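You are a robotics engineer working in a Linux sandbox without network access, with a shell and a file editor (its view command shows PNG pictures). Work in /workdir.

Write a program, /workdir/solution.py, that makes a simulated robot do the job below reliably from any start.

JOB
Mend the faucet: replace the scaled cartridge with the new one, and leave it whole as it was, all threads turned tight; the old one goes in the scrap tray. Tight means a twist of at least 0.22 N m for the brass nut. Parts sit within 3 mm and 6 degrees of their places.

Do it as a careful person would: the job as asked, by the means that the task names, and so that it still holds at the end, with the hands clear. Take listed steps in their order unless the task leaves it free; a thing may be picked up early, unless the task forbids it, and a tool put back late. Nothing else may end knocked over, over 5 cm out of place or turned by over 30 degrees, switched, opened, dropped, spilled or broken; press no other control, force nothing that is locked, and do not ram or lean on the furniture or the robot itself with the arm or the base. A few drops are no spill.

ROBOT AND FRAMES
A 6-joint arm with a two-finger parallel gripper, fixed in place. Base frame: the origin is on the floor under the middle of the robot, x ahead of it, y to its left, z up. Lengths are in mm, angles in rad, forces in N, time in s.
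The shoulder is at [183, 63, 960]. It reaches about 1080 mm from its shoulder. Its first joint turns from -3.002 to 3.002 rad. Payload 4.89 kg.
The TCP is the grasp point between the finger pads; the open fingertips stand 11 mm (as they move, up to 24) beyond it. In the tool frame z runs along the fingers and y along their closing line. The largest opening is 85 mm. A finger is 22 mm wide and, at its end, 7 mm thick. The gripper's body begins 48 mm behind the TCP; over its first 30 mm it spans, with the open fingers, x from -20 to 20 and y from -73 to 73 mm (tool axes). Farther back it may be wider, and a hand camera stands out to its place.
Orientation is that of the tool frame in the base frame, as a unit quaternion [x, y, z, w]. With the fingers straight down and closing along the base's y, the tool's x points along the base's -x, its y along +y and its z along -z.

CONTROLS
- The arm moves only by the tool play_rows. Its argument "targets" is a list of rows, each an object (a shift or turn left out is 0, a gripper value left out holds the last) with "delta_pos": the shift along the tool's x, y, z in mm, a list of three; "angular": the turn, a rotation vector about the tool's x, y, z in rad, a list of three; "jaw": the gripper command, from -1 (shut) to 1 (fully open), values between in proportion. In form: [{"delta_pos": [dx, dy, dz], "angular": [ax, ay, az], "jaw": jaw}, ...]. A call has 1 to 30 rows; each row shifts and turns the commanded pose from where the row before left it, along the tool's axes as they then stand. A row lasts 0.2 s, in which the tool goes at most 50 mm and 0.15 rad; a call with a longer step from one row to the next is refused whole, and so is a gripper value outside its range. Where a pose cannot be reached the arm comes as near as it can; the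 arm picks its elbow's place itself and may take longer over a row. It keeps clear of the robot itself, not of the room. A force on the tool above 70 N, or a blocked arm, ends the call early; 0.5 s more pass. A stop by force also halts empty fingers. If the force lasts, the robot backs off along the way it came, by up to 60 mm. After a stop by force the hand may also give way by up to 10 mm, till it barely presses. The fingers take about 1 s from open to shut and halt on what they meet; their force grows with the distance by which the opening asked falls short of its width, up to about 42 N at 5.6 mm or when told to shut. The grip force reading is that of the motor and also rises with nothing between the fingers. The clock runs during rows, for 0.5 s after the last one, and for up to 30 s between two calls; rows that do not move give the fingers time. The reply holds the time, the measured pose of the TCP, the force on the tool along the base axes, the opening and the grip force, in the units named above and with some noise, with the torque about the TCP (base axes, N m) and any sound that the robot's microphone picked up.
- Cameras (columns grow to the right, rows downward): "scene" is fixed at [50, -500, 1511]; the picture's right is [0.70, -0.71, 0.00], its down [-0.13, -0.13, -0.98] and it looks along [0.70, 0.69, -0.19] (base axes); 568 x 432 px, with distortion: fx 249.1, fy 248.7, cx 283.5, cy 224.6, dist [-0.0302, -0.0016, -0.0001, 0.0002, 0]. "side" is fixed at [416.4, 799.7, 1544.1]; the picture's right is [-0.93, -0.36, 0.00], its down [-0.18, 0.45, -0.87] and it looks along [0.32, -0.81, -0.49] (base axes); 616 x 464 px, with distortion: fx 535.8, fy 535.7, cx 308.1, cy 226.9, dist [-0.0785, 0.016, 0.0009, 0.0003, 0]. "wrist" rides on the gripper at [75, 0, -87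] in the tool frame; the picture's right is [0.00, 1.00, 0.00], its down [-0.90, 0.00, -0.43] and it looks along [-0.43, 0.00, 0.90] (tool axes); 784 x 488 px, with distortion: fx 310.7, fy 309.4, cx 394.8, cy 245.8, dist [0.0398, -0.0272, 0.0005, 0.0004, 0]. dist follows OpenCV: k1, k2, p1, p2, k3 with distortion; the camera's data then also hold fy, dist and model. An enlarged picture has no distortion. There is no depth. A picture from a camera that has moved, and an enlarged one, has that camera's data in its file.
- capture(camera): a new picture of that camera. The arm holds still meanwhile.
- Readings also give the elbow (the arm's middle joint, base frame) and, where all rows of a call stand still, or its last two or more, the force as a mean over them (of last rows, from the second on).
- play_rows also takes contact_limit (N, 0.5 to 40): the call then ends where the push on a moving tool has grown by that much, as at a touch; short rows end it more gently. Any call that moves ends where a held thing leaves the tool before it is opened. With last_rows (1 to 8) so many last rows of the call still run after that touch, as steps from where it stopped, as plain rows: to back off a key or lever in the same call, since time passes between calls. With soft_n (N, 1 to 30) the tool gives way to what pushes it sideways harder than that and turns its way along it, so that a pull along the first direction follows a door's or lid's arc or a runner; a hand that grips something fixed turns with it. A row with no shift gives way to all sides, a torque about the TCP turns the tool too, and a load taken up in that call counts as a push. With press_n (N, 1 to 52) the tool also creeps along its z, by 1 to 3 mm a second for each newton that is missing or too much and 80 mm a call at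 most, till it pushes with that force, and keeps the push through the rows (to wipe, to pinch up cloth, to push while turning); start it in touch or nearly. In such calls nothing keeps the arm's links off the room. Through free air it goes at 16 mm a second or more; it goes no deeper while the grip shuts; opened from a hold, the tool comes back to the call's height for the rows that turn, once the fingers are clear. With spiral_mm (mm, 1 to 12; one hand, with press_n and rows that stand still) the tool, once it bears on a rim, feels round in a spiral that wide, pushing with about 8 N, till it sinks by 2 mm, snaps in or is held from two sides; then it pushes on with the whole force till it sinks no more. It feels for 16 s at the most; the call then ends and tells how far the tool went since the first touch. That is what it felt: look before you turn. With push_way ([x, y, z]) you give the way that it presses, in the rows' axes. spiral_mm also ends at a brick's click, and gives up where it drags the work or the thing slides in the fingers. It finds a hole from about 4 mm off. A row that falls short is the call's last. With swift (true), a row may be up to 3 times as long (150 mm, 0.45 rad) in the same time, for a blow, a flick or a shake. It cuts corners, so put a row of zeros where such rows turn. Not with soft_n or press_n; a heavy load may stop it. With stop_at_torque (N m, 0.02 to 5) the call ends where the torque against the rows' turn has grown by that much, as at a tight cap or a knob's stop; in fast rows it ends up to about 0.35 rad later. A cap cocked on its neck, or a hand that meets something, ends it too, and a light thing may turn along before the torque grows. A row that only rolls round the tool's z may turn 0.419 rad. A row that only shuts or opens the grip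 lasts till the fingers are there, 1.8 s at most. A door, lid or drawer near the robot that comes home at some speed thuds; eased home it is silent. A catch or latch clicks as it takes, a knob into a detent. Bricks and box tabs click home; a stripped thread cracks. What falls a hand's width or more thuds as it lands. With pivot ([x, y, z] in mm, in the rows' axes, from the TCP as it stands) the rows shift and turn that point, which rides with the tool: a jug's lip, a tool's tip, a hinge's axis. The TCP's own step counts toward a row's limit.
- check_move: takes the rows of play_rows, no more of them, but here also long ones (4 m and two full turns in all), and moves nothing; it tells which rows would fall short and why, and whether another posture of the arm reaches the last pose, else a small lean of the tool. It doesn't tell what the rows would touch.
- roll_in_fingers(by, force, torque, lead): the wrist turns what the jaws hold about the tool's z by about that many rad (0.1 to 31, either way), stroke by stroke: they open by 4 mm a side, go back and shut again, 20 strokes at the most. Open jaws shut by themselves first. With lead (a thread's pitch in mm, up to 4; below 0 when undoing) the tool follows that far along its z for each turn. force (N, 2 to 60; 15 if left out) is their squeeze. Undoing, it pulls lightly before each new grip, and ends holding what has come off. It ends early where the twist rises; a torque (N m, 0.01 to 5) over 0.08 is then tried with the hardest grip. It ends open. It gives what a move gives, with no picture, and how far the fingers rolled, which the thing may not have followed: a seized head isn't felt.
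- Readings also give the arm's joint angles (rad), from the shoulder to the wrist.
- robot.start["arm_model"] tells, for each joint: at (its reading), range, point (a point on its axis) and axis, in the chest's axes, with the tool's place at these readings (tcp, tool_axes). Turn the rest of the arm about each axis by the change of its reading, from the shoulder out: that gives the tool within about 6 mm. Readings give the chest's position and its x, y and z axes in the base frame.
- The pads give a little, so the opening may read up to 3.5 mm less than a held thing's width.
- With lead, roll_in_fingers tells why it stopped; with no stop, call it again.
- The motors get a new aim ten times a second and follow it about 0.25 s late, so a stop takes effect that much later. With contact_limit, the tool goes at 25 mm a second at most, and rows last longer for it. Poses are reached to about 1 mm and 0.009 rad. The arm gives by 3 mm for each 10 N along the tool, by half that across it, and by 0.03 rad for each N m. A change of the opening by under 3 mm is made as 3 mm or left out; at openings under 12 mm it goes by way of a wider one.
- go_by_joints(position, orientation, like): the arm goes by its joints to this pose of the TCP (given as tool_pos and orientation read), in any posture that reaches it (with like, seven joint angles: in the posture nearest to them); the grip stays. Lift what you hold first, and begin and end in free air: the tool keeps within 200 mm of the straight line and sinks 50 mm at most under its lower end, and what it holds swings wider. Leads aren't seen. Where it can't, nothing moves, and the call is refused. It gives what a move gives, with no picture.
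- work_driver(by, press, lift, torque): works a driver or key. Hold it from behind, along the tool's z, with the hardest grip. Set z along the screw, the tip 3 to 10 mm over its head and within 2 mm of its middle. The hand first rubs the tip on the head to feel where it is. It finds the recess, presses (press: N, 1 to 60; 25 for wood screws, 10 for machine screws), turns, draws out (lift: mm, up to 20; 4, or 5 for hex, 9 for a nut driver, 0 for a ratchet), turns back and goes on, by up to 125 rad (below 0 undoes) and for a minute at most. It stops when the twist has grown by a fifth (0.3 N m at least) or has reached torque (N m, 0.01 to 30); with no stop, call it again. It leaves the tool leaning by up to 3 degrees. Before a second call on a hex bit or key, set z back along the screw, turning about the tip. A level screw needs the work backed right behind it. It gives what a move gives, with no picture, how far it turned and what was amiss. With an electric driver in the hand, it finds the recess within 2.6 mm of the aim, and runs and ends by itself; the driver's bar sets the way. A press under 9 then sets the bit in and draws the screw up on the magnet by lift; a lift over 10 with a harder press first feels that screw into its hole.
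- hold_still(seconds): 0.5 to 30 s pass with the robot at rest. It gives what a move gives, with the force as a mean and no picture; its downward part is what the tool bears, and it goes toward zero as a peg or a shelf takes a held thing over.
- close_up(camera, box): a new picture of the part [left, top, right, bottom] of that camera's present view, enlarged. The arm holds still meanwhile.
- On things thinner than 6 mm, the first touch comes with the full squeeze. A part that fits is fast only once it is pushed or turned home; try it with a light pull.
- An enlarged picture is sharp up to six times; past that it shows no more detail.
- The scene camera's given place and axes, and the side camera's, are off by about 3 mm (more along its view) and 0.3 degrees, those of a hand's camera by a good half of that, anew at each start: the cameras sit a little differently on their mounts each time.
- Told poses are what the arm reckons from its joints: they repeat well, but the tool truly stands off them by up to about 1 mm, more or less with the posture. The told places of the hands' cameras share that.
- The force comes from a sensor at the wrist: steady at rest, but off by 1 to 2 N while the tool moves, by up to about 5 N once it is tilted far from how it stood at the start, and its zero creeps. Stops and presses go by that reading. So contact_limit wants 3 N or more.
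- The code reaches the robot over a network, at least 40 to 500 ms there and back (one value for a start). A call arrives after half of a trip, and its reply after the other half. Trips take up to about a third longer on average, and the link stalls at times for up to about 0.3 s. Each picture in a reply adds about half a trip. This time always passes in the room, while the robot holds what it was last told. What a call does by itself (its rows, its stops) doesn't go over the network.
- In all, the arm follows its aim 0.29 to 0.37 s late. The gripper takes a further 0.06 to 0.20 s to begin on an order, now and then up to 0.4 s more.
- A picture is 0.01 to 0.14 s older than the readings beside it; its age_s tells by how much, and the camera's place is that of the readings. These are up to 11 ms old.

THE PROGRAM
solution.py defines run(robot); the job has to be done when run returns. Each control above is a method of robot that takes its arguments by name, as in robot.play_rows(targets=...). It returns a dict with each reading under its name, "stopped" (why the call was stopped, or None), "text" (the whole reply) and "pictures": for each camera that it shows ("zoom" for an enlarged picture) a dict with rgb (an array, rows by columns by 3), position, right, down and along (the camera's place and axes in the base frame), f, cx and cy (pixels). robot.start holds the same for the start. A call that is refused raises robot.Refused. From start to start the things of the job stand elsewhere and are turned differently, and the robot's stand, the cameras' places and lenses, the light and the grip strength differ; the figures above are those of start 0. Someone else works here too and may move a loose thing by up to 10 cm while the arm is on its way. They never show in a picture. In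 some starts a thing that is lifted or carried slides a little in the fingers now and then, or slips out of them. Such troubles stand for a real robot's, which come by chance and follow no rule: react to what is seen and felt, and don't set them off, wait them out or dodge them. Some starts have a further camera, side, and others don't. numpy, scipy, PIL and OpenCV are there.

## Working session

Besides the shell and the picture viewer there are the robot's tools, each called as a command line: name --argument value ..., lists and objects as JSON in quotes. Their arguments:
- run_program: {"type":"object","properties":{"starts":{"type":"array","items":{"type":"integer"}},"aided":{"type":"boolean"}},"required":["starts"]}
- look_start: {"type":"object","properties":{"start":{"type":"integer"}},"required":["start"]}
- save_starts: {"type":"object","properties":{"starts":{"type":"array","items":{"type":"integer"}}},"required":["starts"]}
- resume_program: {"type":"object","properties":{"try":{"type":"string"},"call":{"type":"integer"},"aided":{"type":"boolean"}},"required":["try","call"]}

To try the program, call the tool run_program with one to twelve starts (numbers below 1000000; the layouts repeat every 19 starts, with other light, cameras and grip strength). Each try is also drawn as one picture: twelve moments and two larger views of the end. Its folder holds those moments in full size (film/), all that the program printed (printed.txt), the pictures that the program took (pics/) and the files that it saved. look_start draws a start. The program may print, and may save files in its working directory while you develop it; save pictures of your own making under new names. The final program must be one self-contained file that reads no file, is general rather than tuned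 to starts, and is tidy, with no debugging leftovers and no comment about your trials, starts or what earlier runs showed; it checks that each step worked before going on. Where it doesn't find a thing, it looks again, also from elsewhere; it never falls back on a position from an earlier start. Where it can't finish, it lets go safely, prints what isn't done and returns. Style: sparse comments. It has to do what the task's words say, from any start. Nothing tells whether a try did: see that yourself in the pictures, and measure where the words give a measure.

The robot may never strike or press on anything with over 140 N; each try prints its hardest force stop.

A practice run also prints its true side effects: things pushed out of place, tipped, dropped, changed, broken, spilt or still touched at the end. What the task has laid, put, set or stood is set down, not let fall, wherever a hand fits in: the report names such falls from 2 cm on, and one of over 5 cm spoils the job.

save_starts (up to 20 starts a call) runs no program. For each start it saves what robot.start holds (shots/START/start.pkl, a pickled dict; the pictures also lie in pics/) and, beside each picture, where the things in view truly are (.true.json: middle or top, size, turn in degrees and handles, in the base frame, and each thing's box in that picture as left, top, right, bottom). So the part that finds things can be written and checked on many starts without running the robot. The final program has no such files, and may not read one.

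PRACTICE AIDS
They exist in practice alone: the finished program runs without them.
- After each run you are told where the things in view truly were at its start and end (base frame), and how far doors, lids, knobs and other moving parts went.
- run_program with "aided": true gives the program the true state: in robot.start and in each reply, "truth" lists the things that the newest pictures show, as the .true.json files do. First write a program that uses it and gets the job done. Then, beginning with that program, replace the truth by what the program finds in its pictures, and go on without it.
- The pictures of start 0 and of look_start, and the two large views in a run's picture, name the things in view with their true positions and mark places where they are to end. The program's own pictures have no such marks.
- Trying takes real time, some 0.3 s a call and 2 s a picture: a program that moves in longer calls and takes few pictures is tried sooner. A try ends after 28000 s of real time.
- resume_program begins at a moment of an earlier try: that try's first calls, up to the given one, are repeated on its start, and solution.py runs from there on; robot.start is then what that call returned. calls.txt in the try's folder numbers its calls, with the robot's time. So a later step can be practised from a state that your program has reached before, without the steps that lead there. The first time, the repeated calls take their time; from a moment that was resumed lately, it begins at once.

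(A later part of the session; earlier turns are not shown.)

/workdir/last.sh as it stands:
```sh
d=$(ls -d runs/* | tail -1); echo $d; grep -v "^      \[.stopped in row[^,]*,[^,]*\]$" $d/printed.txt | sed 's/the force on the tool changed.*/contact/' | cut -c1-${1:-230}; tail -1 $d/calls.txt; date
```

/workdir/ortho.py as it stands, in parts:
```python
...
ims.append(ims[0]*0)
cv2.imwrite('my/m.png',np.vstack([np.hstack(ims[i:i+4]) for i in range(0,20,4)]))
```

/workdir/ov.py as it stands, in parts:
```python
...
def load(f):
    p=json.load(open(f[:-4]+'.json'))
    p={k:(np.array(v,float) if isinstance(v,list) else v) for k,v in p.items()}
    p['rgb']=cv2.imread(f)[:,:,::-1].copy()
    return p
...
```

run_program --starts '[0,1,2,3,4,5,6,7,8,9,10,11]' --aided true

```text
start 0: the program ran to its end; ended at 458 s after 232 calls; force stops 0; side effects: none; picture: runs/020_start0/film.png
truly, at the start (base frame, mm): new cartridge middle [738.0, -242.0, 917.0], turned 56.0 degrees; faucet dome middle [815.0, -70.0, 990.0], turned -90.0 degrees; faucet lever middle [815.0, -37.0, 1034.0], turned -90.0 degrees; scaled cartridge middle [815.0, -70.0, 995.0], turned -90.0 degrees; scrap tray top [800.0, 245.0, 884.0], turned 0.0 degrees
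truly, at the end (base frame, mm): new cartridge middle [815.0, -70.0, 995.0], turned 70.0 degrees; faucet dome middle [814.0, -70.0, 990.0], turned -91.0 degrees; faucet lever middle [815.0, -36.0, 1034.0], turned -90.0 degrees; scaled cartridge middle [800.0, 244.0, 921.0], turned -66.0 degrees; scrap tray top [800.0, 245.0, 884.0], turned 0.0 degrees; kitchen faucet middle [815.0, -5.0, 942.0], turned -90.0 degrees; scrap tray middle [800.0, 245.0, 894.0], turned 0.0 degrees
truly, parts that move: left batten screw slides from 0 (shut) to 22 (open) mm: 22 at the start, 22 to 22 on the way, 22 at the end; left cleat screw slides from 0 (shut) to 22 (open) mm: 0 at the start, 0 to 0 on the way, 0 at the end; charged battery gauge button slides from 0 (shut) to 2 (open) mm: -0 at the start, -0 to -0 on the way, -0 at the end; middle cleat screw slides from 0 (shut) to 22 (open) mm: 0 at the start, 0 to 0 on the way, 0 at the end; glue gun trigger slides from 0 (shut) to 12 (open) mm: -0 at the start, -0 to -0 on the way, -0 at the end; right cleat screw slides from 0 (shut) to 22 (open) mm: 0 at the start, 0 to 0 on the way, 0 at the end; impact driver chuck turns from 0 (shut) to 360 (open) degrees: 0 at the start, 0 to 0 on the way, 0 at the end; glue gun battery gauge button slides from 0 (shut) to 2 (open) mm: -0 at the start, -0 to -0 on the way, -0 at the end
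PULL 2
OUT [-0.4, 0.1, -13.8]
TRAY [0. 0. 0.]
INS [-0.6, 0.0, 11.6]
TOTAL 18.954644972059278
TIGHT [[0.35, -0.02, -0.18], [0.19, 0.45, 0.0], [0.36, 0.23, 0.43], [0.69, 0.23, 0.08], [0.62, 0.55, 0.22]] 19.05301415507916
PUSH 5 [-1.7, 1.1, 20.5] snap

start 1: the program ran to its end; ended at 498 s after 264 calls; force stops 0; side effects: none; picture: runs/020_start1/film.png
truly, at the start (base frame, mm): new cartridge middle [810.0, -197.0, 917.0], turned 142.0 degrees; faucet dome middle [765.0, -70.0, 990.0], turned -90.0 degrees; faucet lever middle [765.0, -36.0, 1034.0], turned -90.0 degrees; scrap tray top [750.0, 245.0, 884.0], turned 0.0 degrees
truly, at the end (base frame, mm): new cartridge middle [764.0, -70.0, 995.0], turned 149.0 degrees; faucet dome middle [764.0, -70.0, 990.0], turned -91.0 degrees; faucet lever middle [764.0, -37.0, 1035.0], turned -90.0 degrees; scaled cartridge middle [750.0, 245.0, 921.0], turned -68.0 degrees; scrap tray top [750.0, 245.0, 884.0], turned 0.0 degrees; kitchen faucet middle [765.0, -5.0, 942.0], turned -91.0 degrees; scrap tray middle [750.0, 245.0, 894.0], turned 0.0 degrees
truly, parts that move: left batten screw slides from 0 (shut) to 22 (open) mm: 22 at the start, 22 to 22 on the way, 22 at the end; left cleat screw slides from 0 (shut) to 22 (open) mm: 0 at the start, 0 to 0 on the way, 0 at the end; charged battery gauge button slides from 0 (shut) to 2 (open) mm: -0 at the start, -0 to -0 on the way, -0 at the end; middle cleat screw slides from 0 (shut) to 22 (open) mm: 0 at the start, 0 to 0 on the way, 0 at the end; glue gun trigger slides from 0 (shut) to 12 (open) mm: -0 at the start, -0 to -0 on the way, -0 at the end; right cleat screw slides from 0 (shut) to 22 (open) mm: 0 at the start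, 0 to 0 on the way, 0 at the end; vice jaw slides from 0 (shut) to 80 (open) mm: -0 at the start, -0 to -0 on the way, -0 at the end; vice screw bar turns from 0 (shut) to 200 (open) degrees: -0 at the start, -0 to -0 on the way, -0 at the end
PULL 2
SLID up brass nut [ 0.4 -0.3  3.6] 0
SLID down brass nut [ 0.3 -0.   3.3] 0
OUT [-0.2, -0.3, -8.7]
TRAY [0. 0. 0.]
INS [-0.7, -0.7, -0.6]
TOTAL 18.98606162980548
TIGHT [[0.27, -0.13, -0.16], [0.36, -0.1, 0.06], [0.09, 0.24, -0.01], [0.22, 0.43, -0.06], [0.56, 0.23, 0.38], [0.7, 0.6, 0.54]] 19.108643025245698
PUSH 7 [-5.5, -0.6, 28.4] None

start 2: the program ran to its end; ended at 409 s after 242 calls; force stops 0; side effects: none; picture: runs/020_start2/film.png
truly, at the start (base frame, mm): new cartridge middle [756.0, 399.0, 917.0], turned -156.0 degrees; faucet dome middle [661.0, 492.0, 990.0], turned -45.0 degrees; faucet lever middle [637.0, 515.0, 1034.0], turned -45.0 degrees; scrap tray top [428.0, 704.0, 884.0], turned 45.0 degrees; vice screw bar middle [39.0, 675.0, 926.0], turned to -0.0 degrees (shut 0.0, open 200.0); vice jaw middle [91.0, 728.0, 950.0], slid to -0.0 (shut 0.0, open 80.0)
truly, at the end (base frame, mm): new cartridge middle [662.0, 492.0, 995.0], turned -147.0 degrees; faucet dome middle [660.0, 492.0, 990.0], turned -45.0 degrees; faucet lever middle [637.0, 516.0, 1035.0], turned -45.0 degrees; scaled cartridge middle [428.0, 704.0, 921.0], turned -21.0 degrees; scrap tray top [428.0, 704.0, 884.0], turned 45.0 degrees; kitchen faucet middle [615.0, 538.0, 942.0], turned -45.0 degrees; scrap tray middle [428.0, 704.0, 894.0], turned 45.0 degrees
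truly, parts that move: vice screw bar turns from 0 (shut) to 200 (open) degrees: -0 at the start, -0 to -0 on the way, -0 at the end; vice jaw slides from 0 (shut) to 80 (open) mm: -0 at the start, -0 to -0 on the way, -0 at the end; left batten screw slides from 0 (shut) to 22 (open) mm: 22 at the start, 22 to 22 on the way, 22 at the end; left cleat screw slides from 0 (shut) to 22 (open) mm: 0 at the start, 0 to 0 on the way, 0 at the end; charged battery gauge button slides from 0 (shut) to 2 (open) mm: -0 at the start, -0 to -0 on the way, -0 at the end; middle cleat screw slides from 0 (shut) to 22 (open) mm: 0 at the start, 0 to 0 on the way, 0 at the end; glue gun trigger slides from 0 (shut) to 12 (open) mm: -0 at the start, -0 to -0 on the way, -0 at the end; glue gun battery gauge button slides from 0 (shut) to 2 (open) mm: -0 at the start, -0 to -0 on the way, -0 at the end
PULL 2
OUT [-0.8, -1.1, -11.3]
TRAY [0. 0. 0.]
INS [-1.0, -1.2, 15.6]
MOVED brass nut [51. 39.  0.]
MOVED brass nut [20. 16.  0.]
TOTAL 18.904642720284045
TIGHT [[0.29, 0.24, 0.24], [0.31, 0.22, 0.27], [0.14, 0.12, 0.11], [0.37, 0.24, 0.4], [0.59, 0.43, 0.21]] 19.01285717426575
PUSH 7 [1.0, -1.4, 26.3] None

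start 3: the program ran to its end; ended at 408 s after 236 calls; force stops 0; side effects: none; picture: runs/020_start3/film.png
truly, at the start (base frame, mm): new cartridge middle [721.0, 461.0, 917.0], turned -66.0 degrees; faucet dome middle [590.0, 492.0, 990.0], turned -45.0 degrees; faucet lever middle [566.0, 515.0, 1034.0], turned -45.0 degrees; scrap tray top [357.0, 704.0, 884.0], turned 45.0 degrees
truly, at the end (base frame, mm): new cartridge middle [589.0, 491.0, 995.0], turned -60.0 degrees; faucet dome middle [590.0, 492.0, 990.0], turned -45.0 degrees; faucet lever middle [566.0, 515.0, 1035.0], turned -45.0 degrees; scaled cartridge middle [356.0, 704.0, 921.0], turned -21.0 degrees; scrap tray top [357.0, 704.0, 884.0], turned 45.0 degrees; kitchen faucet middle [544.0, 537.0, 942.0], turned -45.0 degrees; scrap tray middle [357.0, 704.0, 894.0], turned 45.0 degrees
truly, parts that move: vice jaw slides from 0 (shut) to 80 (open) mm: -0 at the start, -0 to -0 on the way, -0 at the end; vice screw bar turns from 0 (shut) to 200 (open) degrees: -0 at the start, -0 to -0 on the way, -0 at the end; left batten screw slides from 0 (shut) to 22 (open) mm: 22 at the start, 22 to 22 on the way, 22 at the end; charged battery gauge button slides from 0 (shut) to 2 (open) mm: -0 at the start, -0 to -0 on the way, -0 at the end; left cleat screw slides from 0 (shut) to 22 (open) mm: 0 at the start, 0 to 0 on the way, 0 at the end; middle cleat screw slides from 0 (shut) to 22 (open) mm: 0 at the start, 0 to 0 on the way, 0 at the end; glue gun trigger slides from 0 (shut) to 12 (open) mm: -0 at the start, -0 to -0 on the way, -0 at the end; glue gun battery gauge button slides from 0 (shut) to 2 (open) mm: -0 at the start, -0 to -0 on the way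, -0 at the end
PULL 1
OUT [0.5, 0.6, -0.5]
TRAY [0. 0. 0.]
INS [0.2, 0.2, 8.8]
TOTAL 18.952359700802916
TIGHT [[-0.02, -0.1, 0.01], [0.08, 0.37, -0.13], [0.4, 0.36, 0.2], [0.2, 0.33, 0.06], [0.69, 0.34, 0.4], [0.63, 0.5, 0.23]] 19.080597814543516
PUSH 7 [-3.0, -0.4, 8.4] None

start 4: the program crashed; ended at 30 s after 20 calls; force stops 0; side effects: none; picture: runs/020_start4/film.png
truly, at the start (base frame, mm): new cartridge middle [812.0, 423.0, 917.0], turned 167.0 degrees; faucet dome middle [696.0, 527.0, 990.0], turned -45.0 degrees; faucet lever middle [673.0, 551.0, 1034.0], turned -45.0 degrees; scaled cartridge middle [696.0, 527.0, 995.0], turned -45.0 degrees; scrap tray top [463.0, 739.0, 884.0], turned 45.0 degrees
truly, at the end (base frame, mm): new cartridge middle [812.0, 423.0, 917.0], turned 167.0 degrees; faucet dome middle [696.0, 527.0, 990.0], turned -45.0 degrees; faucet lever middle [673.0, 551.0, 1034.0], turned -45.0 degrees; scaled cartridge middle [696.0, 527.0, 995.0], turned -45.0 degrees; scrap tray top [463.0, 739.0, 884.0], turned 45.0 degrees; kitchen faucet middle [650.0, 573.0, 942.0], turned -45.0 degrees; toe kick panel middle [792.0, 693.0, 888.0], turned -45.0 degrees; charged battery gauge button middle [814.0, 808.0, 895.0], slid to -0.0 (shut 0.0, open 2.0); scrap tray middle [463.0, 739.0, 894.0], turned 45.0 degrees; glue block middle [643.0, 856.0, 897.0], turned -40.0 degrees; salvaged batten middle [1018.0, 439.0, 899.0], turned -47.0 degrees; charged battery middle [847.0, 861.0, 906.0], turned -138.0 degrees; hanging cleat middle [1096.0, 516.0, 899.0], turned -43.0 degrees; glue gun trigger middle [1067.0, 773.0, 1015.0], slid to -0.0 (shut 0.0, open 12.0)
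truly, parts that move: left batten screw slides from 0 (shut) to 22 (open) mm: 22 at the start, 22 to 22 on the way, 22 at the end; left cleat screw slides from 0 (shut) to 22 (open) mm: 0 at the start, 0 to 0 on the way, 0 at the end; charged battery gauge button slides from 0 (shut) to 2 (open) mm: -0 at the start, -0 to -0 on the way, -0 at the end; middle cleat screw slides from 0 (shut) to 22 (open) mm: 0 at the start, 0 to 0 on the way, 0 at the end; glue gun trigger slides from 0 (shut) to 12 (open) mm: -0 at the start, -0 to -0 on the way, -0 at the end
Traceback (most recent call last):
  File "solution.py", line 80, in run
    try: job(a,robot)
         ~~~^^^^^^^^^
  File "solution.py", line 128, in job
    spots[n]=at(best[1],B); taken+=best[2]; log(n,best[3])
                ~~~~^^^
TypeError: 'NoneType' object is not subscriptable

start 5: the program ran to its end; ended at 45 s after 32 calls; force stops 0; side effects: none; picture: runs/020_start5/film.png
truly, at the start (base frame, mm): new cartridge middle [414.0, -635.0, 917.0], turned 127.0 degrees; faucet dome middle [456.0, -484.0, 990.0], turned -135.0 degrees; faucet lever middle [480.0, -460.0, 1034.0], turned -135.0 degrees; scaled cartridge middle [456.0, -484.0, 995.0], turned -135.0 degrees; scrap tray top [668.0, -251.0, 884.0], turned -45.0 degrees
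truly, at the end (base frame, mm): new cartridge middle [414.0, -639.0, 917.0], turned 126.0 degrees; faucet dome middle [456.0, -484.0, 990.0], turned -135.0 degrees; brass nut middle [456.0, -484.0, 987.0], turned -135.0 degrees; faucet lever middle [413.0, -610.0, 898.0], turned -169.0 degrees; scaled cartridge middle [456.0, -484.0, 995.0], turned -135.0 degrees; scrap tray top [668.0, -251.0, 884.0], turned -45.0 degrees; left batten screw middle [448.0, -731.0, 910.0], slid to 22.0 (shut 0.0, open 22.0); kitchen faucet middle [502.0, -438.0, 942.0], turned -135.0 degrees; salvaged batten middle [368.0, -806.0, 899.0], turned -137.0 degrees; right batten screw middle [287.0, -881.0, 910.0], slid to 22.0 (shut 0.0, open 22.0); left cleat screw middle [514.0, -811.0, 932.0], slid to 0.0 (shut 0.0, open 22.0); hanging cleat middle [445.0, -884.0, 899.0], turned -133.0 degrees; toe kick panel middle [622.0, -580.0, 888.0], turned -135.0 degrees
truly, parts that move: vice jaw slides from 0 (shut) to 80 (open) mm: -0 at the start, -0 to -0 on the way, -0 at the end; left batten screw slides from 0 (shut) to 22 (open) mm: 22 at the start, 22 to 22 on the way, 22 at the end; left cleat screw slides from 0 (shut) to 22 (open) mm: 0 at the start, 0 to 0 on the way, 0 at the end; charged battery gauge button slides from 0 (shut) to 2 (open) mm: -0 at the start, -0 to -0 on the way, -0 at the end; middle cleat screw slides from 0 (shut) to 22 (open) mm: 0 at the start, 0 to 0 on the way, 0 at the end; right batten screw slides from 0 (shut) to 22 (open) mm: 22 at the start, 22 to 22 on the way, 22 at the end
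PULL 0
LOST faucet lever: stopped in row 10: the held thing left the tool; the commanded pose is now the measured one
[('new cartridge', [414.0, -639.0, 917.0], 0), ('faucet dome', [456.0, -484.0, 990.0], 0), ('faucet lever', [413.0, -610.0, 898.0], 134), ('scaled cartridge', [456.0, -484.0, 995.0], 0), ('brass nut', [456.0, -484.0, 987.0], 0)]

start 6: the program ran to its end; ended at 415 s after 228 calls; force stops 0; side effects: none; picture: runs/020_start6/film.png
truly, at the start (base frame, mm): new cartridge middle [448.0, 384.0, 917.0], turned 134.0 degrees; faucet dome middle [520.0, 492.0, 990.0], turned -45.0 degrees; faucet lever middle [496.0, 515.0, 1034.0], turned -45.0 degrees; scaled cartridge middle [520.0, 492.0, 995.0], turned -45.0 degrees; scrap tray top [286.0, 704.0, 884.0], turned 45.0 degrees
truly, at the end (base frame, mm): new cartridge middle [520.0, 492.0, 995.0], turned 139.0 degrees; faucet dome middle [520.0, 492.0, 990.0], turned -44.0 degrees; faucet lever middle [496.0, 516.0, 1035.0], turned -45.0 degrees; scaled cartridge middle [286.0, 704.0, 921.0], turned -18.0 degrees; scrap tray top [286.0, 704.0, 884.0], turned 45.0 degrees; kitchen faucet middle [474.0, 538.0, 942.0], turned -45.0 degrees; scrap tray middle [286.0, 704.0, 894.0], turned 45.0 degrees
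truly, parts that move: vice jaw slides from 0 (shut) to 80 (open) mm: -0 at the start, -0 to -0 on the way, -0 at the end; vice screw bar turns from 0 (shut) to 200 (open) degrees: -0 at the start, -0 to -0 on the way, -0 at the end; left batten screw slides from 0 (shut) to 22 (open) mm: 22 at the start, 22 to 22 on the way, 22 at the end; charged battery gauge button slides from 0 (shut) to 2 (open) mm: -0 at the start, -0 to -0 on the way, -0 at the end; left cleat screw slides from 0 (shut) to 22 (open) mm: 0 at the start, 0 to 0 on the way, 0 at the end; middle cleat screw slides from 0 (shut) to 22 (open) mm: 0 at the start, 0 to 0 on the way, 0 at the end; right cleat screw slides from 0 (shut) to 22 (open) mm: 0 at the start, 0 to 0 on the way, 0 at the end; glue gun trigger slides from 0 (shut) to 12 (open) mm: -0 at the start, -0 to -0 on the way, -0 at the end
PULL 2
OUT [0.7, -0.5, -1.3]
TRAY [0. 0. 0.]
INS [-2.2, -1.6, 15.4]
TOTAL 18.9496863339862
TIGHT [[0.2, -0.05, -0.24], [0.29, 0.27, 0.3], [0.47, 0.46, 0.04]] 19.00566650276324
PUSH 7 [0.6, -1.7, 26.6] None

start 7: the program ran to its end; ended at 253 s after 147 calls; force stops 0; side effects: none; picture: runs/020_start7/film.png
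truly, at the start (base frame, mm): new cartridge middle [683.0, 452.0, 917.0], turned -159.0 degrees; faucet dome middle [555.0, 527.0, 990.0], turned -45.0 degrees; faucet lever middle [531.0, 551.0, 1034.0], turned -45.0 degrees; scaled cartridge middle [555.0, 527.0, 995.0], turned -45.0 degrees; scrap tray top [322.0, 739.0, 884.0], turned 45.0 degrees
truly, at the end (base frame, mm): new cartridge middle [555.0, 528.0, 995.0], turned -150.0 degrees; faucet dome middle [639.0, 301.0, 896.0], turned -65.0 degrees; brass nut middle [584.0, 381.0, 892.0], turned -107.0 degrees; faucet lever middle [778.0, 257.0, 898.0], turned -171.0 degrees; scaled cartridge middle [322.0, 739.0, 921.0], turned -20.0 degrees; scrap tray top [322.0, 739.0, 884.0], turned 45.0 degrees; kitchen faucet middle [509.0, 573.0, 942.0], turned -45.0 degrees; left batten screw middle [802.0, 519.0, 910.0], slid to 22.0 (shut 0.0, open 22.0); salvaged batten middle [877.0, 439.0, 899.0], turned -47.0 degrees; toe kick panel middle [650.0, 693.0, 888.0], turned -45.0 degrees; left cleat screw middle [881.0, 585.0, 932.0], slid to 0.0 (shut 0.0, open 22.0); hanging cleat middle [954.0, 516.0, 899.0], turned -43.0 degrees; charged battery gauge button middle [673.0, 808.0, 895.0], slid to -0.0 (shut 0.0, open 2.0)
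truly, parts that move: left batten screw slides from 0 (shut) to 22 (open) mm: 22 at the start, 22 to 22 on the way, 22 at the end; charged battery gauge button slides from 0 (shut) to 2 (open) mm: -0 at the start, -0 to -0 on the way, -0 at the end; left cleat screw slides from 0 (shut) to 22 (open) mm: 0 at the start, 0 to 0 on the way, 0 at the end; middle cleat screw slides from 0 (shut) to 22 (open) mm: 0 at the start, 0 to 0 on the way, 0 at the end; vice jaw slides from 0 (shut) to 80 (open) mm: -0 at the start, -0 to -0 on the way, -0 at the end; vice screw bar turns from 0 (shut) to 200 (open) degrees: -0 at the start, -0 to -0 on the way, -0 at the end; glue gun trigger slides from 0 (shut) to 12 (open) mm: -0 at the start, -0 to -0 on the way, -0 at the end; impact driver chuck turns from 0 (shut) to 360 (open) degrees: 0 at the start, 0 to 0 on the way, 0 at the end
PULL 2
SLID up faucet lever [-1.3 -0.9  3. ] 2
SLID down faucet lever [0.4 1.6 2.5] 2
SLID down brass nut [-1.6  0.8  6.4] 1
OUT [-0.1, -0.6, -12.8]
TRAY [0. 0. 0.]
INS [-0.7, -2.0, 17.4]
LOST brass nut: stopped in row 6: the held thing left the tool; the commanded pose is now the measured one
[('new cartridge', [555.0, 528.0, 995.0], 0), ('faucet dome', [639.0, 301.0, 896.0], 0), ('faucet lever', [778.0, 257.0, 898.0], 0), ('scaled cartridge', [322.0, 739.0, 921.0], 0), ('brass nut', [584.0, 381.0, 892.0], 0)]

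start 8: the program ran to its end; ended at 235 s after 119 calls; force stops 0; side effects: none; picture: runs/020_start8/film.png
truly, at the start (base frame, mm): new cartridge middle [354.0, -549.0, 917.0], turned -68.0 degrees; faucet dome middle [491.0, -449.0, 990.0], turned -135.0 degrees; faucet lever middle [515.0, -425.0, 1034.0], turned -135.0 degrees; scrap tray top [704.0, -216.0, 884.0], turned -45.0 degrees
truly, at the end (base frame, mm): 
truly, parts that move: left batten screw slides from 0 (shut) to 22 (open) mm: 22 at the start, 22 to 22 on the way, 22 at the end; left cleat screw slides from 0 (shut) to 22 (open) mm: 0 at the start, 0 to 0 on the way, 0 at the end; charged battery gauge button slides from 0 (shut) to 2 (open) mm: -0 at the start, -0 to -0 on the way, -0 at the end; middle cleat screw slides from 0 (shut) to 22 (open) mm: 0 at the start, 0 to 0 on the way, 0 at the end; glue gun trigger slides from 0 (shut) to 12 (open) mm: -0 at the start, -0 to -0 on the way, -0 at the end; right cleat screw slides from 0 (shut) to 22 (open) mm: 0 at the start, 0 to 0 on the way, 0 at the end; glue gun switch turns from -25 (shut) to 25 (open) degrees: -25 at the start, -25 to -25 on the way, -25 at the end
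PULL 2
SLID up brass nut [-0.1  0.5  4. ] 0
LOST brass nut: stopped in row 8: the held thing left the tool; the commanded pose is now the measured one
[('new cartridge', [354.0, -549.0, 917.0], 0), ('faucet dome', [450.0, -590.0, 896.0], 0), ('faucet lever', [216.0, -674.0, 898.0], 0), ('scaled cartridge', [491.0, -450.0, 995.0], 0), ('brass nut', [491.0, -450.0, 1045.0], 0)]

start 9: the program ran to its end; ended at 393 s after 228 calls; force stops 0; side effects: none; picture: runs/020_start9/film.png
truly, at the start (base frame, mm): new cartridge middle [795.0, 464.0, 917.0], turned -53.0 degrees; faucet dome middle [661.0, 562.0, 990.0], turned -45.0 degrees; faucet lever middle [637.0, 586.0, 1034.0], turned -45.0 degrees; scaled cartridge middle [661.0, 562.0, 995.0], turned -45.0 degrees; scrap tray top [428.0, 774.0, 884.0], turned 45.0 degrees
truly, at the end (base frame, mm): new cartridge middle [662.0, 562.0, 995.0], turned -43.0 degrees; faucet dome middle [660.0, 562.0, 990.0], turned -45.0 degrees; faucet lever middle [637.0, 585.0, 1035.0], turned -45.0 degrees; scaled cartridge middle [429.0, 775.0, 921.0], turned -24.0 degrees; scrap tray top [428.0, 774.0, 884.0], turned 45.0 degrees; kitchen faucet middle [615.0, 608.0, 942.0], turned -45.0 degrees; scrap tray middle [428.0, 774.0, 894.0], turned 45.0 degrees
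truly, parts that move: left batten screw slides from 0 (shut) to 22 (open) mm: 22 at the start, 22 to 22 on the way, 22 at the end; charged battery gauge button slides from 0 (shut) to 2 (open) mm: -0 at the start, -0 to -0 on the way, -0 at the end; left cleat screw slides from 0 (shut) to 22 (open) mm: 0 at the start, 0 to 0 on the way, 0 at the end; middle cleat screw slides from 0 (shut) to 22 (open) mm: 0 at the start, 0 to 0 on the way, 0 at the end; glue gun trigger slides from 0 (shut) to 12 (open) mm: -0 at the start, -0 to -0 on the way, -0 at the end; vice jaw slides from 0 (shut) to 80 (open) mm: -0 at the start, -0 to -0 on the way, -0 at the end; vice screw bar turns from 0 (shut) to 200 (open) degrees: -0 at the start, -0 to -0 on the way, -0 at the end; glue gun battery gauge button slides from 0 (shut) to 2 (open) mm: -0 at the start, -0 to -0 on the way, -0 at the end
PULL 1
SLID down faucet lever [-0.   0.1  4. ] 2
OUT [-0.3, -0.2, -9.8]
TRAY [0. 0. 0.]
INS [0.4, -0.6, 13.5]
TOTAL 18.947228813062786
TIGHT [[0.37, 0.25, 0.22], [0.34, 0.35, 0.29], [0.58, 0.5, 0.41]] 19.007265743481238
PUSH 7 [3.8, 1.3, 7.2] None

start 10: the program ran to its end; ended at 376 s after 197 calls; force stops 0; side effects: none; picture: runs/020_start10/film.png
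truly, at the start (base frame, mm): new cartridge middle [738.0, 473.0, 917.0], turned -90.0 degrees; faucet dome middle [626.0, 527.0, 990.0], turned -45.0 degrees; faucet lever middle [602.0, 551.0, 1034.0], turned -45.0 degrees; scaled cartridge middle [626.0, 527.0, 995.0], turned -45.0 degrees; scrap tray top [392.0, 739.0, 884.0], turned 45.0 degrees
truly, at the end (base frame, mm): new cartridge middle [626.0, 527.0, 995.0], turned -83.0 degrees; faucet dome middle [703.0, 346.0, 896.0], turned -61.0 degrees; brass nut middle [626.0, 527.0, 987.0], turned 71.0 degrees; faucet lever middle [851.0, 256.0, 898.0], turned -172.0 degrees; scaled cartridge middle [393.0, 738.0, 921.0], turned -22.0 degrees; scrap tray top [392.0, 739.0, 884.0], turned 45.0 degrees; kitchen faucet middle [580.0, 573.0, 942.0], turned -45.0 degrees; left batten screw middle [872.0, 519.0, 910.0], slid to 22.0 (shut 0.0, open 22.0); salvaged batten middle [947.0, 439.0, 899.0], turned -47.0 degrees; toe kick panel middle [721.0, 693.0, 888.0], turned -45.0 degrees; right batten screw middle [1022.0, 358.0, 910.0], slid to 22.0 (shut 0.0, open 22.0); hanging cleat middle [1025.0, 516.0, 899.0], turned -43.0 degrees; charged battery gauge button middle [743.0, 808.0, 895.0], slid to -0.0 (shut 0.0, open 2.0)
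truly, parts that move: left batten screw slides from 0 (shut) to 22 (open) mm: 22 at the start, 22 to 22 on the way, 22 at the end; charged battery gauge button slides from 0 (shut) to 2 (open) mm: -0 at the start, -0 to -0 on the way, -0 at the end; left cleat screw slides from 0 (shut) to 22 (open) mm: 0 at the start, 0 to 0 on the way, 0 at the end; middle cleat screw slides from 0 (shut) to 22 (open) mm: 0 at the start, 0 to 0 on the way, 0 at the end; vice jaw slides from 0 (shut) to 80 (open) mm: -0 at the start, -0 to -0 on the way, -0 at the end; vice screw bar turns from 0 (shut) to 200 (open) degrees: -0 at the start, -0 to -0 on the way, -0 at the end; glue gun trigger slides from 0 (shut) to 12 (open) mm: -0 at the start, -0 to -0 on the way, -0 at the end; glue gun switch turns from -25 (shut) to 25 (open) degrees: -25 at the start, -25 to -25 on the way, -25 at the end
PULL 2
OUT [-0.1, -0.1, -0.6]
TRAY [0. 0. 0.]
INS [1.0, -0.2, 11.2]
TOTAL 18.938861108394878
TIGHT [[0.11, 0.03, 0.25], [0.21, 0.25, 0.15], [0.6, 0.51, 0.41]] 18.996898303444887
LOST faucet dome: stopped in row 4: the held thing left the tool; the commanded pose is now the measured one
[('new cartridge', [626.0, 527.0, 995.0], 0), ('faucet dome', [703.0, 346.0, 896.0], 0), ('faucet lever', [851.0, 256.0, 898.0], 0), ('scaled cartridge', [393.0, 738.0, 921.0], 0), ('brass nut', [626.0, 527.0, 987.0], 0)]

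start 11: the program ran to its end; ended at 496 s after 234 calls; force stops 0; side effects: none; picture: runs/020_start11/film.png
truly, at the start (base frame, mm): new cartridge middle [735.0, 373.0, 917.0], turned -155.0 degrees; faucet dome middle [626.0, 527.0, 990.0], turned -45.0 degrees; faucet lever middle [602.0, 551.0, 1034.0], turned -45.0 degrees; scaled cartridge middle [626.0, 527.0, 995.0], turned -45.0 degrees; scrap tray top [392.0, 739.0, 884.0], turned 45.0 degrees
truly, at the end (base frame, mm): new cartridge middle [626.0, 528.0, 995.0], turned -141.0 degrees; faucet dome middle [626.0, 527.0, 990.0], turned -45.0 degrees; faucet lever middle [602.0, 551.0, 1035.0], turned -45.0 degrees; scaled cartridge middle [391.0, 739.0, 921.0], turned -22.0 degrees; scrap tray top [392.0, 739.0, 884.0], turned 45.0 degrees; kitchen faucet middle [580.0, 573.0, 942.0], turned -45.0 degrees; scrap tray middle [392.0, 739.0, 894.0], turned 45.0 degrees
truly, parts that move: left batten screw slides from 0 (shut) to 22 (open) mm: 22 at the start, 22 to 22 on the way, 22 at the end; charged battery gauge button slides from 0 (shut) to 2 (open) mm: -0 at the start, -0 to -0 on the way, -0 at the end; left cleat screw slides from 0 (shut) to 22 (open) mm: 0 at the start, 0 to 0 on the way, 0 at the end; middle cleat screw slides from 0 (shut) to 22 (open) mm: 0 at the start, 0 to 0 on the way, 0 at the end; right cleat screw slides from 0 (shut) to 22 (open) mm: 0 at the start, 0 to 0 on the way, 0 at the end; glue gun trigger slides from 0 (shut) to 12 (open) mm: -0 at the start, -0 to -0 on the way, -0 at the end; glue gun battery gauge button slides from 0 (shut) to 2 (open) mm: -0 at the start, -0 to -0 on the way, -0 at the end; vice jaw slides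 from 0 (shut) to 80 (open) mm: -0 at the start, -0 to -0 on the way, -0 at the end
PULL 2
SLID down faucet lever [-0.4  0.5  4.4] 3
SLID down brass nut [0.  0.4 7.2] 1
OUT [-0.4, 0.1, -1.2]
TRAY [0. 0. 0.]
INS [-0.4, 0.4, 9.2]
TOTAL 18.938943088213563
TIGHT [[0.34, 0.03, 0.2], [0.5, 0.22, 0.27], [0.34, 0.39, 0.39], [0.7, 0.39, 0.38], [0.57, 0.43, 0.32]] 19.04112864849943
PUSH 7 [-1.4, 2.2, 24.7] None
```

```bash
cd /workdir; f(){ echo "== $1"; sed 's/the force on the tool changed.*/contact/; s/\[.mean force: /[mf /; s/T=\[[^]]*\] //' runs/020_start$1/log.txt | tail -$2 | cut -c1-190; }; f 5 9; f 7 8; f 8 14; f 10 7; f 3 22; f 2 19
```

```text
== 5
pull t=34.8 p=[456.0, -484.2, 1042.8] yaw=224.8 F=[0.0, 1.3, -2.6] op=40.0 gf=37.2 j6=-1.885 [mf [0.83, 0.12, -5.66]', 'heard: pop']
jaw36.5 t=35.8 p=[456.2, -484.3, 1042.8] yaw=224.8 F=[0.2, 0.0, -0.5] op=40.0 gf=21.0 j6=-1.883 [mf [0.19, 0.64, -1.16]']
go t=37.1 p=[456.3, -484.5, 1064.7] yaw=224.8 F=[0.2, -0.2, -0.9] op=40.0 gf=20.5 j6=-1.881 
     TRUE up:faucet lever brass nut [456.0, -484.0, 987.0] -135.0 0 [976.0, 999.0] rel [-0.2  0.7 77.7]
     TRUE up:faucet lever faucet lever [480.0, -460.0, 1058.0] -135.0 0 [1040.0, 1077.0] rel [-34.1   0.7   6.7]
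go t=40.0 p=[301.3, -592.5, 1065.3] yaw=148.4 F=[0.4, 0.3, -0.3] op=36.1 gf=0.0 j6=-0.846 ['heard: thud', 'stopped in row 10: the held thing left the tool; the commanded pose is now the meas
go t=41.6 p=[300.7, -592.7, 1039.7] yaw=148.4 F=[0.5, 0.3, 0.2] op=84.8 gf=0.0 j6=-0.845 
     TRUE lost new cartridge [414.0, -639.0, 917.0] 126.0 0 [880.0, 954.0] rel [-120.7   19.3  122.9]
     TRUE lost faucet lever [413.0, -610.0, 898.0] -169.0 134 [870.0, 926.0] rel [-104.6   43.4  142. ]
== 7
go t=238.7 p=[555.3, 526.8, 1065.0] yaw=216.3 F=[0.3, -0.5, 0.5] op=85.0 gf=0.1 j6=-0.005 [mf [0.32, -0.43, 0.39]']
go t=240.6 p=[605.2, 393.5, 1060.1] yaw=203.7 F=[0.2, -0.6, 0.5] op=85.0 gf=0.0 j6=0.009 
go t=242.0 p=[605.6, 394.1, 942.7] yaw=203.7 F=[0.6, -0.6, 0.2] op=85.0 gf=0.0 j6=0.01 
go t=243.7 p=[605.9, 394.1, 905.1] yaw=203.8 F=[0.5, -0.6, 0.8] op=68.8 gf=0.1 j6=0.012 
jaw43.5 t=245.9 p=[605.9, 394.1, 905.0] yaw=204.2 F=[0.5, -0.2, 0.6] op=46.4 gf=17.2 j6=0.005 [mf [0.61, -0.32, 0.68]']
go t=248.0 p=[605.8, 393.8, 1053.0] yaw=204.2 F=[0.8, -0.3, -0.4] op=43.6 gf=0.0 j6=0.005 ['stopped in row 6: the held thing left the tool; the commanded pose is now the measured one']
go t=249.8 p=[605.6, 393.9, 1039.5] yaw=204.1 F=[0.5, -0.1, 0.7] op=85.0 gf=0.0 j6=0.005 
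     TRUE lost brass nut [584.0, 381.0, 892.0] -107.0 0 [880.0, 903.0] rel [ 25.2  -2.3 147.5]
== 8
roll t=203.6 p=[491.5, -449.7, 1009.3] yaw=-31.1 F=[-0.9, -0.1, 0.0] op=57.6 gf=0.0 j6=2.663 
jaw0 t=205.6 p=[491.7, -449.6, 1009.3] yaw=-31.0 F=[1.7, 2.2, 0.4] op=46.4 gf=39.2 j6=2.663 [mf [1.08, 1.21, 0.42]']
undo t=212.4 p=[491.0, -448.9, 1011.9] yaw=205.5 F=[-1.8, 4.4, -1.3] op=47.3 gf=39.4 j6=-1.466 
undo t=215.2 p=[490.9, -449.9, 1012.9] yaw=268.5 F=[-0.7, 0.0, 0.4] op=46.4 gf=39.1 j6=-2.567 [mf [-1.11, 0.02, 0.05]']
tug t=217.0 p=[491.1, -449.9, 1016.2] yaw=268.7 F=[-0.2, 0.2, -0.8] op=46.4 gf=39.3 j6=-2.571 [mf [-0.55, 0.0, -1.2]']
     TRUE undo brass nut [492.0, -449.0, 997.0] -75.0 0 [985.0, 1008.0] rel [-0.9 -1.  19.2]
go t=218.2 p=[490.9, -449.9, 1013.0] yaw=268.7 F=[-0.8, 0.4, 4.2] op=46.4 gf=39.4 j6=-2.571 
jaw58 t=220.0 p=[490.9, -449.9, 1013.0] yaw=268.7 F=[-1.0, 0.1, -0.1] op=57.6 gf=0.1 j6=-2.571 [mf [-0.76, 0.01, 0.15]']
roll t=223.6 p=[491.0, -450.0, 1010.8] yaw=-31.3 F=[-1.0, 0.0, -0.3] op=57.6 gf=0.2 j6=2.665 
jaw43 t=225.6 p=[491.3, -449.7, 1011.0] yaw=-31.3 F=[-1.2, 0.1, 0.1] op=46.4 gf=19.3 j6=2.663 [mf [-0.5, 0.62, 0.03]']
go t=227.6 p=[491.4, -449.7, 1062.5] yaw=-31.3 F=[-0.8, 0.2, -0.6] op=46.4 gf=19.3 j6=2.665 
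     TRUE up:brass nut brass nut [491.0, -450.0, 1045.0] -76.0 0 [1033.0, 1057.0] rel [-0.1  0.5 17.5]
go t=230.1 p=[379.7, -485.2, 1063.9] yaw=29.2 F=[-0.5, -0.3, 0.0] op=42.9 gf=0.0 j6=1.41 ['heard: thud', 'stopped in row 8: the held thing left the tool; the commanded pose is now the measur
go t=231.7 p=[379.9, -485.2, 1040.0] yaw=29.2 F=[-0.2, 0.3, 0.1] op=85.1 gf=0.0 j6=1.408 
== 10
go t=362.9 p=[714.4, 301.1, 951.8] yaw=194.3 F=[-0.2, -0.2, 0.2] op=85.1 gf=0.1 j6=-0.003 
go t=365.0 p=[714.1, 301.1, 905.9] yaw=194.3 F=[0.1, -0.5, 0.9] op=77.2 gf=0.0 j6=-0.003 
jaw51.5 t=366.6 p=[714.1, 301.2, 906.2] yaw=194.3 F=[0.4, -0.5, 0.8] op=53.9 gf=18.9 j6=-0.003 [mf [0.21, -0.44, 0.89]']
go t=369.1 p=[713.8, 301.2, 1066.5] yaw=194.3 F=[0.2, -0.3, 0.0] op=53.9 gf=19.6 j6=-0.003 
go t=370.5 p=[679.6, 388.1, 1065.8] yaw=201.6 F=[0.3, -0.7, 0.2] op=51.3 gf=0.1 j6=0.0 ['heard: thud', 'stopped in row 4: the held thing left the tool; the commanded pose is now the measured
go t=372.2 p=[679.6, 388.8, 1040.1] yaw=201.6 F=[0.7, -0.2, 0.4] op=85.1 gf=0.0 j6=0.0 
     TRUE lost faucet dome [703.0, 346.0, 896.0] -61.0 0 [880.0, 912.0] rel [ -6.  -48.4 144.1]
== 3
go t=375.0 p=[780.4, 215.4, 1064.9] yaw=185.8 F=[0.0, 0.3, -0.8] op=40.0 gf=18.9 j6=0.012 
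go t=379.2 p=[590.1, 492.7, 1064.8] yaw=314.8 F=[0.3, 0.1, -0.5] op=40.0 gf=18.1 j6=-1.791 
go t=380.1 p=[589.8, 492.6, 1060.4] yaw=314.8 F=[0.1, 0.2, -0.4] op=40.0 gf=19.3 j6=-1.791 
     TRUE over:faucet lever faucet lever [567.0, 516.0, 1054.0] -45.0 1 [1035.0, 1073.0] rel [-32.7  -0.3   6.4]
lever on t=382.3 p=[589.4, 492.0, 1052.2] yaw=314.8 F=[-1.5, 0.3, -1.7] op=40.0 gf=18.4 j6=-1.791 ['stopped in row 7: contact
jaw0 t=383.6 p=[590.0, 492.2, 1053.6] yaw=314.8 F=[-1.2, -0.2, 0.9] op=40.0 gf=46.6 j6=-1.791 [mf [-1.16, -0.05, 0.1]']
push t=385.2 p=[589.3, 491.7, 1052.7] yaw=314.8 F=[-2.0, -0.6, 2.7] op=40.0 gf=47.4 j6=-1.791 [mf [-1.92, -0.44, 2.9]']
push t=386.8 p=[589.2, 492.0, 1049.2] yaw=314.8 F=[-2.9, -0.7, 0.7] op=40.0 gf=46.8 j6=-1.791 [mf [-3.25, -0.76, 1.94]']
push t=388.3 p=[589.3, 491.9, 1047.5] yaw=314.8 F=[-3.0, -0.6, 0.9] op=40.0 gf=47.5 j6=-1.791 [mf [-2.99, -0.61, 0.98]']
push t=389.9 p=[589.4, 491.9, 1045.4] yaw=314.8 F=[-2.6, -0.4, 0.7] op=40.0 gf=47.1 j6=-1.791 [mf [-2.63, -0.41, 0.56]']
push t=391.5 p=[589.2, 491.8, 1043.1] yaw=314.8 F=[-2.6, 0.0, 0.4] op=40.0 gf=46.7 j6=-1.791 [mf [-2.37, 0.08, 0.68]']
push t=393.0 p=[589.4, 491.8, 1041.3] yaw=314.8 F=[-2.7, -0.2, 1.0] op=40.0 gf=47.1 j6=-1.791 [mf [-2.3, 0.11, 1.05]']
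push t=394.6 p=[589.4, 491.8, 1041.2] yaw=314.8 F=[-3.1, -0.4, 4.8] op=40.0 gf=46.9 j6=-1.791 [mf [-2.66, -0.18, 4.69]']
push t=396.2 p=[589.4, 491.8, 1041.2] yaw=314.8 F=[-3.0, -0.4, 8.4] op=40.0 gf=46.8 j6=-1.791 [mf [-3.13, -0.39, 8.38]']
go t=397.1 p=[589.4, 491.8, 1041.3] yaw=314.8 F=[-2.0, 0.1, -0.6] op=40.0 gf=46.7 j6=-1.791 
jaw70 t=398.5 p=[590.2, 492.2, 1042.1] yaw=314.8 F=[-0.1, 0.2, 0.5] op=70.0 gf=0.1 j6=-1.791 [mf [-0.31, 0.28, 0.06]']
go t=399.9 p=[590.7, 492.4, 1076.1] yaw=314.8 F=[0.5, 0.4, -0.4] op=70.0 gf=0.1 j6=-1.791 
jaw0 t=401.8 p=[590.7, 492.4, 1076.2] yaw=314.8 F=[0.4, 0.6, -0.7] op=0.0 gf=36.6 j6=-1.791 [mf [0.43, 0.44, -0.61]']
touchtop t=404.4 p=[590.3, 492.1, 1066.5] yaw=314.8 F=[0.1, 0.5, 0.8] op=0.0 gf=36.4 j6=-1.791 ['stopped in row 10: contact
go t=405.9 p=[589.7, 492.2, 1084.7] yaw=314.8 F=[0.1, 0.5, 0.0] op=85.2 gf=0.1 j6=-1.789 [mf [0.05, 0.3, 0.09]']
     TRUE end faucet lever [566.0, 515.0, 1035.0] -45.0 0 [1017.0, 1054.0] rel [-33.1   1.   49.6]
go t=407.8 p=[420.6, 384.5, 1148.9] yaw=314.8 F=[0.2, 0.5, 0.6] op=85.2 gf=0.1 j6=-1.791 
== 2
     TRUE over:faucet lever faucet lever [637.0, 516.0, 1055.0] -45.0 0 [1036.0, 1074.0] rel [-34.3  -0.3   5.7]
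lever on t=383.8 p=[661.3, 491.5, 1041.1] yaw=315.1 F=[0.4, -0.3, 0.5] op=40.0 gf=18.2 j6=-1.847 ['stopped in row 14: contact
jaw0 t=385.0 p=[661.3, 491.5, 1041.1] yaw=315.1 F=[0.0, -0.2, 0.2] op=40.0 gf=37.7 j6=-1.847 [mf [0.18, -0.25, 0.43]']
push t=386.5 p=[661.3, 491.5, 1041.0] yaw=315.1 F=[-0.1, -0.1, 4.0] op=40.0 gf=37.3 j6=-1.847 [mf [-0.02, -0.26, 3.92]']
push t=388.0 p=[661.4, 491.5, 1041.0] yaw=315.1 F=[0.0, -0.4, 7.1] op=40.0 gf=37.5 j6=-1.847 [mf [-0.28, -0.33, 7.54]']
push t=389.5 p=[661.3, 491.5, 1041.0] yaw=315.1 F=[-0.2, -0.6, 11.1] op=40.0 gf=37.6 j6=-1.847 [mf [-0.55, -0.8, 11.08]']
push t=391.0 p=[661.1, 491.5, 1040.9] yaw=315.1 F=[1.0, -1.2, 14.5] op=40.0 gf=37.6 j6=-1.845 [mf [0.98, -1.12, 14.62]']
push t=392.5 p=[661.4, 491.5, 1040.9] yaw=315.1 F=[-0.8, -0.6, 18.3] op=40.0 gf=37.8 j6=-1.847 [mf [-0.93, -0.88, 18.27]']
push t=394.0 p=[661.2, 491.5, 1040.8] yaw=315.1 F=[0.4, -1.2, 22.0] op=40.0 gf=37.8 j6=-1.847 [mf [0.62, -1.17, 22.04]']
push t=395.5 p=[661.3, 491.4, 1040.7] yaw=315.1 F=[-0.8, -0.9, 25.4] op=40.0 gf=37.4 j6=-1.847 [mf [-0.99, -0.97, 25.59]']
push t=397.0 p=[661.0, 491.4, 1039.3] yaw=315.1 F=[1.0, -1.4, 26.3] op=40.0 gf=37.9 j6=-1.847 [mf [0.86, -1.22, 26.69]']
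go t=397.9 p=[661.0, 491.5, 1039.8] yaw=315.1 F=[2.8, -0.7, 2.9] op=40.0 gf=37.5 j6=-1.847 
jaw70 t=399.8 p=[661.3, 491.6, 1040.1] yaw=315.1 F=[0.5, 0.2, -0.1] op=70.0 gf=0.1 j6=-1.847 [mf [0.56, -0.1, 0.27]']
go t=401.1 p=[660.1, 492.0, 1074.7] yaw=315.1 F=[-0.1, -0.5, -0.9] op=70.0 gf=0.1 j6=-1.845 
jaw0 t=403.0 p=[660.1, 492.0, 1074.7] yaw=315.1 F=[0.0, -0.4, -0.9] op=0.0 gf=29.7 j6=-1.845 [mf [-0.05, -0.53, -0.89]']
touchtop t=405.4 p=[660.1, 492.1, 1065.7] yaw=315.1 F=[-0.1, 0.1, 0.6] op=0.0 gf=29.3 j6=-1.845 ['stopped in row 9: contact
go t=406.9 p=[661.0, 492.0, 1084.7] yaw=315.1 F=[0.0, -0.1, 0.1] op=85.2 gf=0.1 j6=-1.847 [mf [-0.14, -0.03, 0.2]']
     TRUE end faucet lever [637.0, 516.0, 1035.0] -45.0 0 [1017.0, 1054.0] rel [-34.    0.2  49.7]
go t=408.9 p=[486.8, 394.5, 1149.4] yaw=315.1 F=[0.2, 0.2, 0.3] op=85.2 gf=0.1 j6=-1.845 
```

```bash
cd /workdir && cat > show.py <<'E'
import sys,pickle,cv2,numpy as np
def loadrun(d): return pickle.load(open(f'runs/{d}/data.pkl','rb'))
def tile(ims,cols,w,out='my/m.png'):
    o=[]
    for lab,im in ims:
        h=int(w*0.625); s=min(w/im.shape[1],h/im.shape[0])
        im=cv2.resize(np.ascontiguousarray(im[:,:,::-1]),None,fx=s,fy=s,interpolation=cv2.INTER_AREA if s<1 else cv2.INTER_CUBIC)
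        c=np.zeros((h,w,3),np.uint8); c[:min(h,im.shape[0]),:min(w,im.shape[1])]=im[:h,:w]
        cv2.putText(c,lab,(4,14),0,0.45,(0,255,255),1); o.append(c)
    while len(o)%cols: o.append(o[0]*0)
    cv2.imwrite(out,np.vstack([np.hstack(o[i:i+cols]) for i in range(0,len(o),cols)]))
if __name__=='__main__':
    cols,w=int(sys.argv[1]),int(sys.argv[2]); ims=[]
    for a in sys.argv[3:]:
        d,tags=a.split('=')
        D=loadrun(d)
        for t in tags.split(','):
            ims+=[(d+' '+e['tag'],e['pic']['rgb']) for e in D if e['tag'].startswith(t)]
    tile(ims,cols,w)
E
python3 show.py 3 620 "020_start1=parked,on:,seat" 020_start5=lost 020_start8=lost | head
```

```text
(no output)
```

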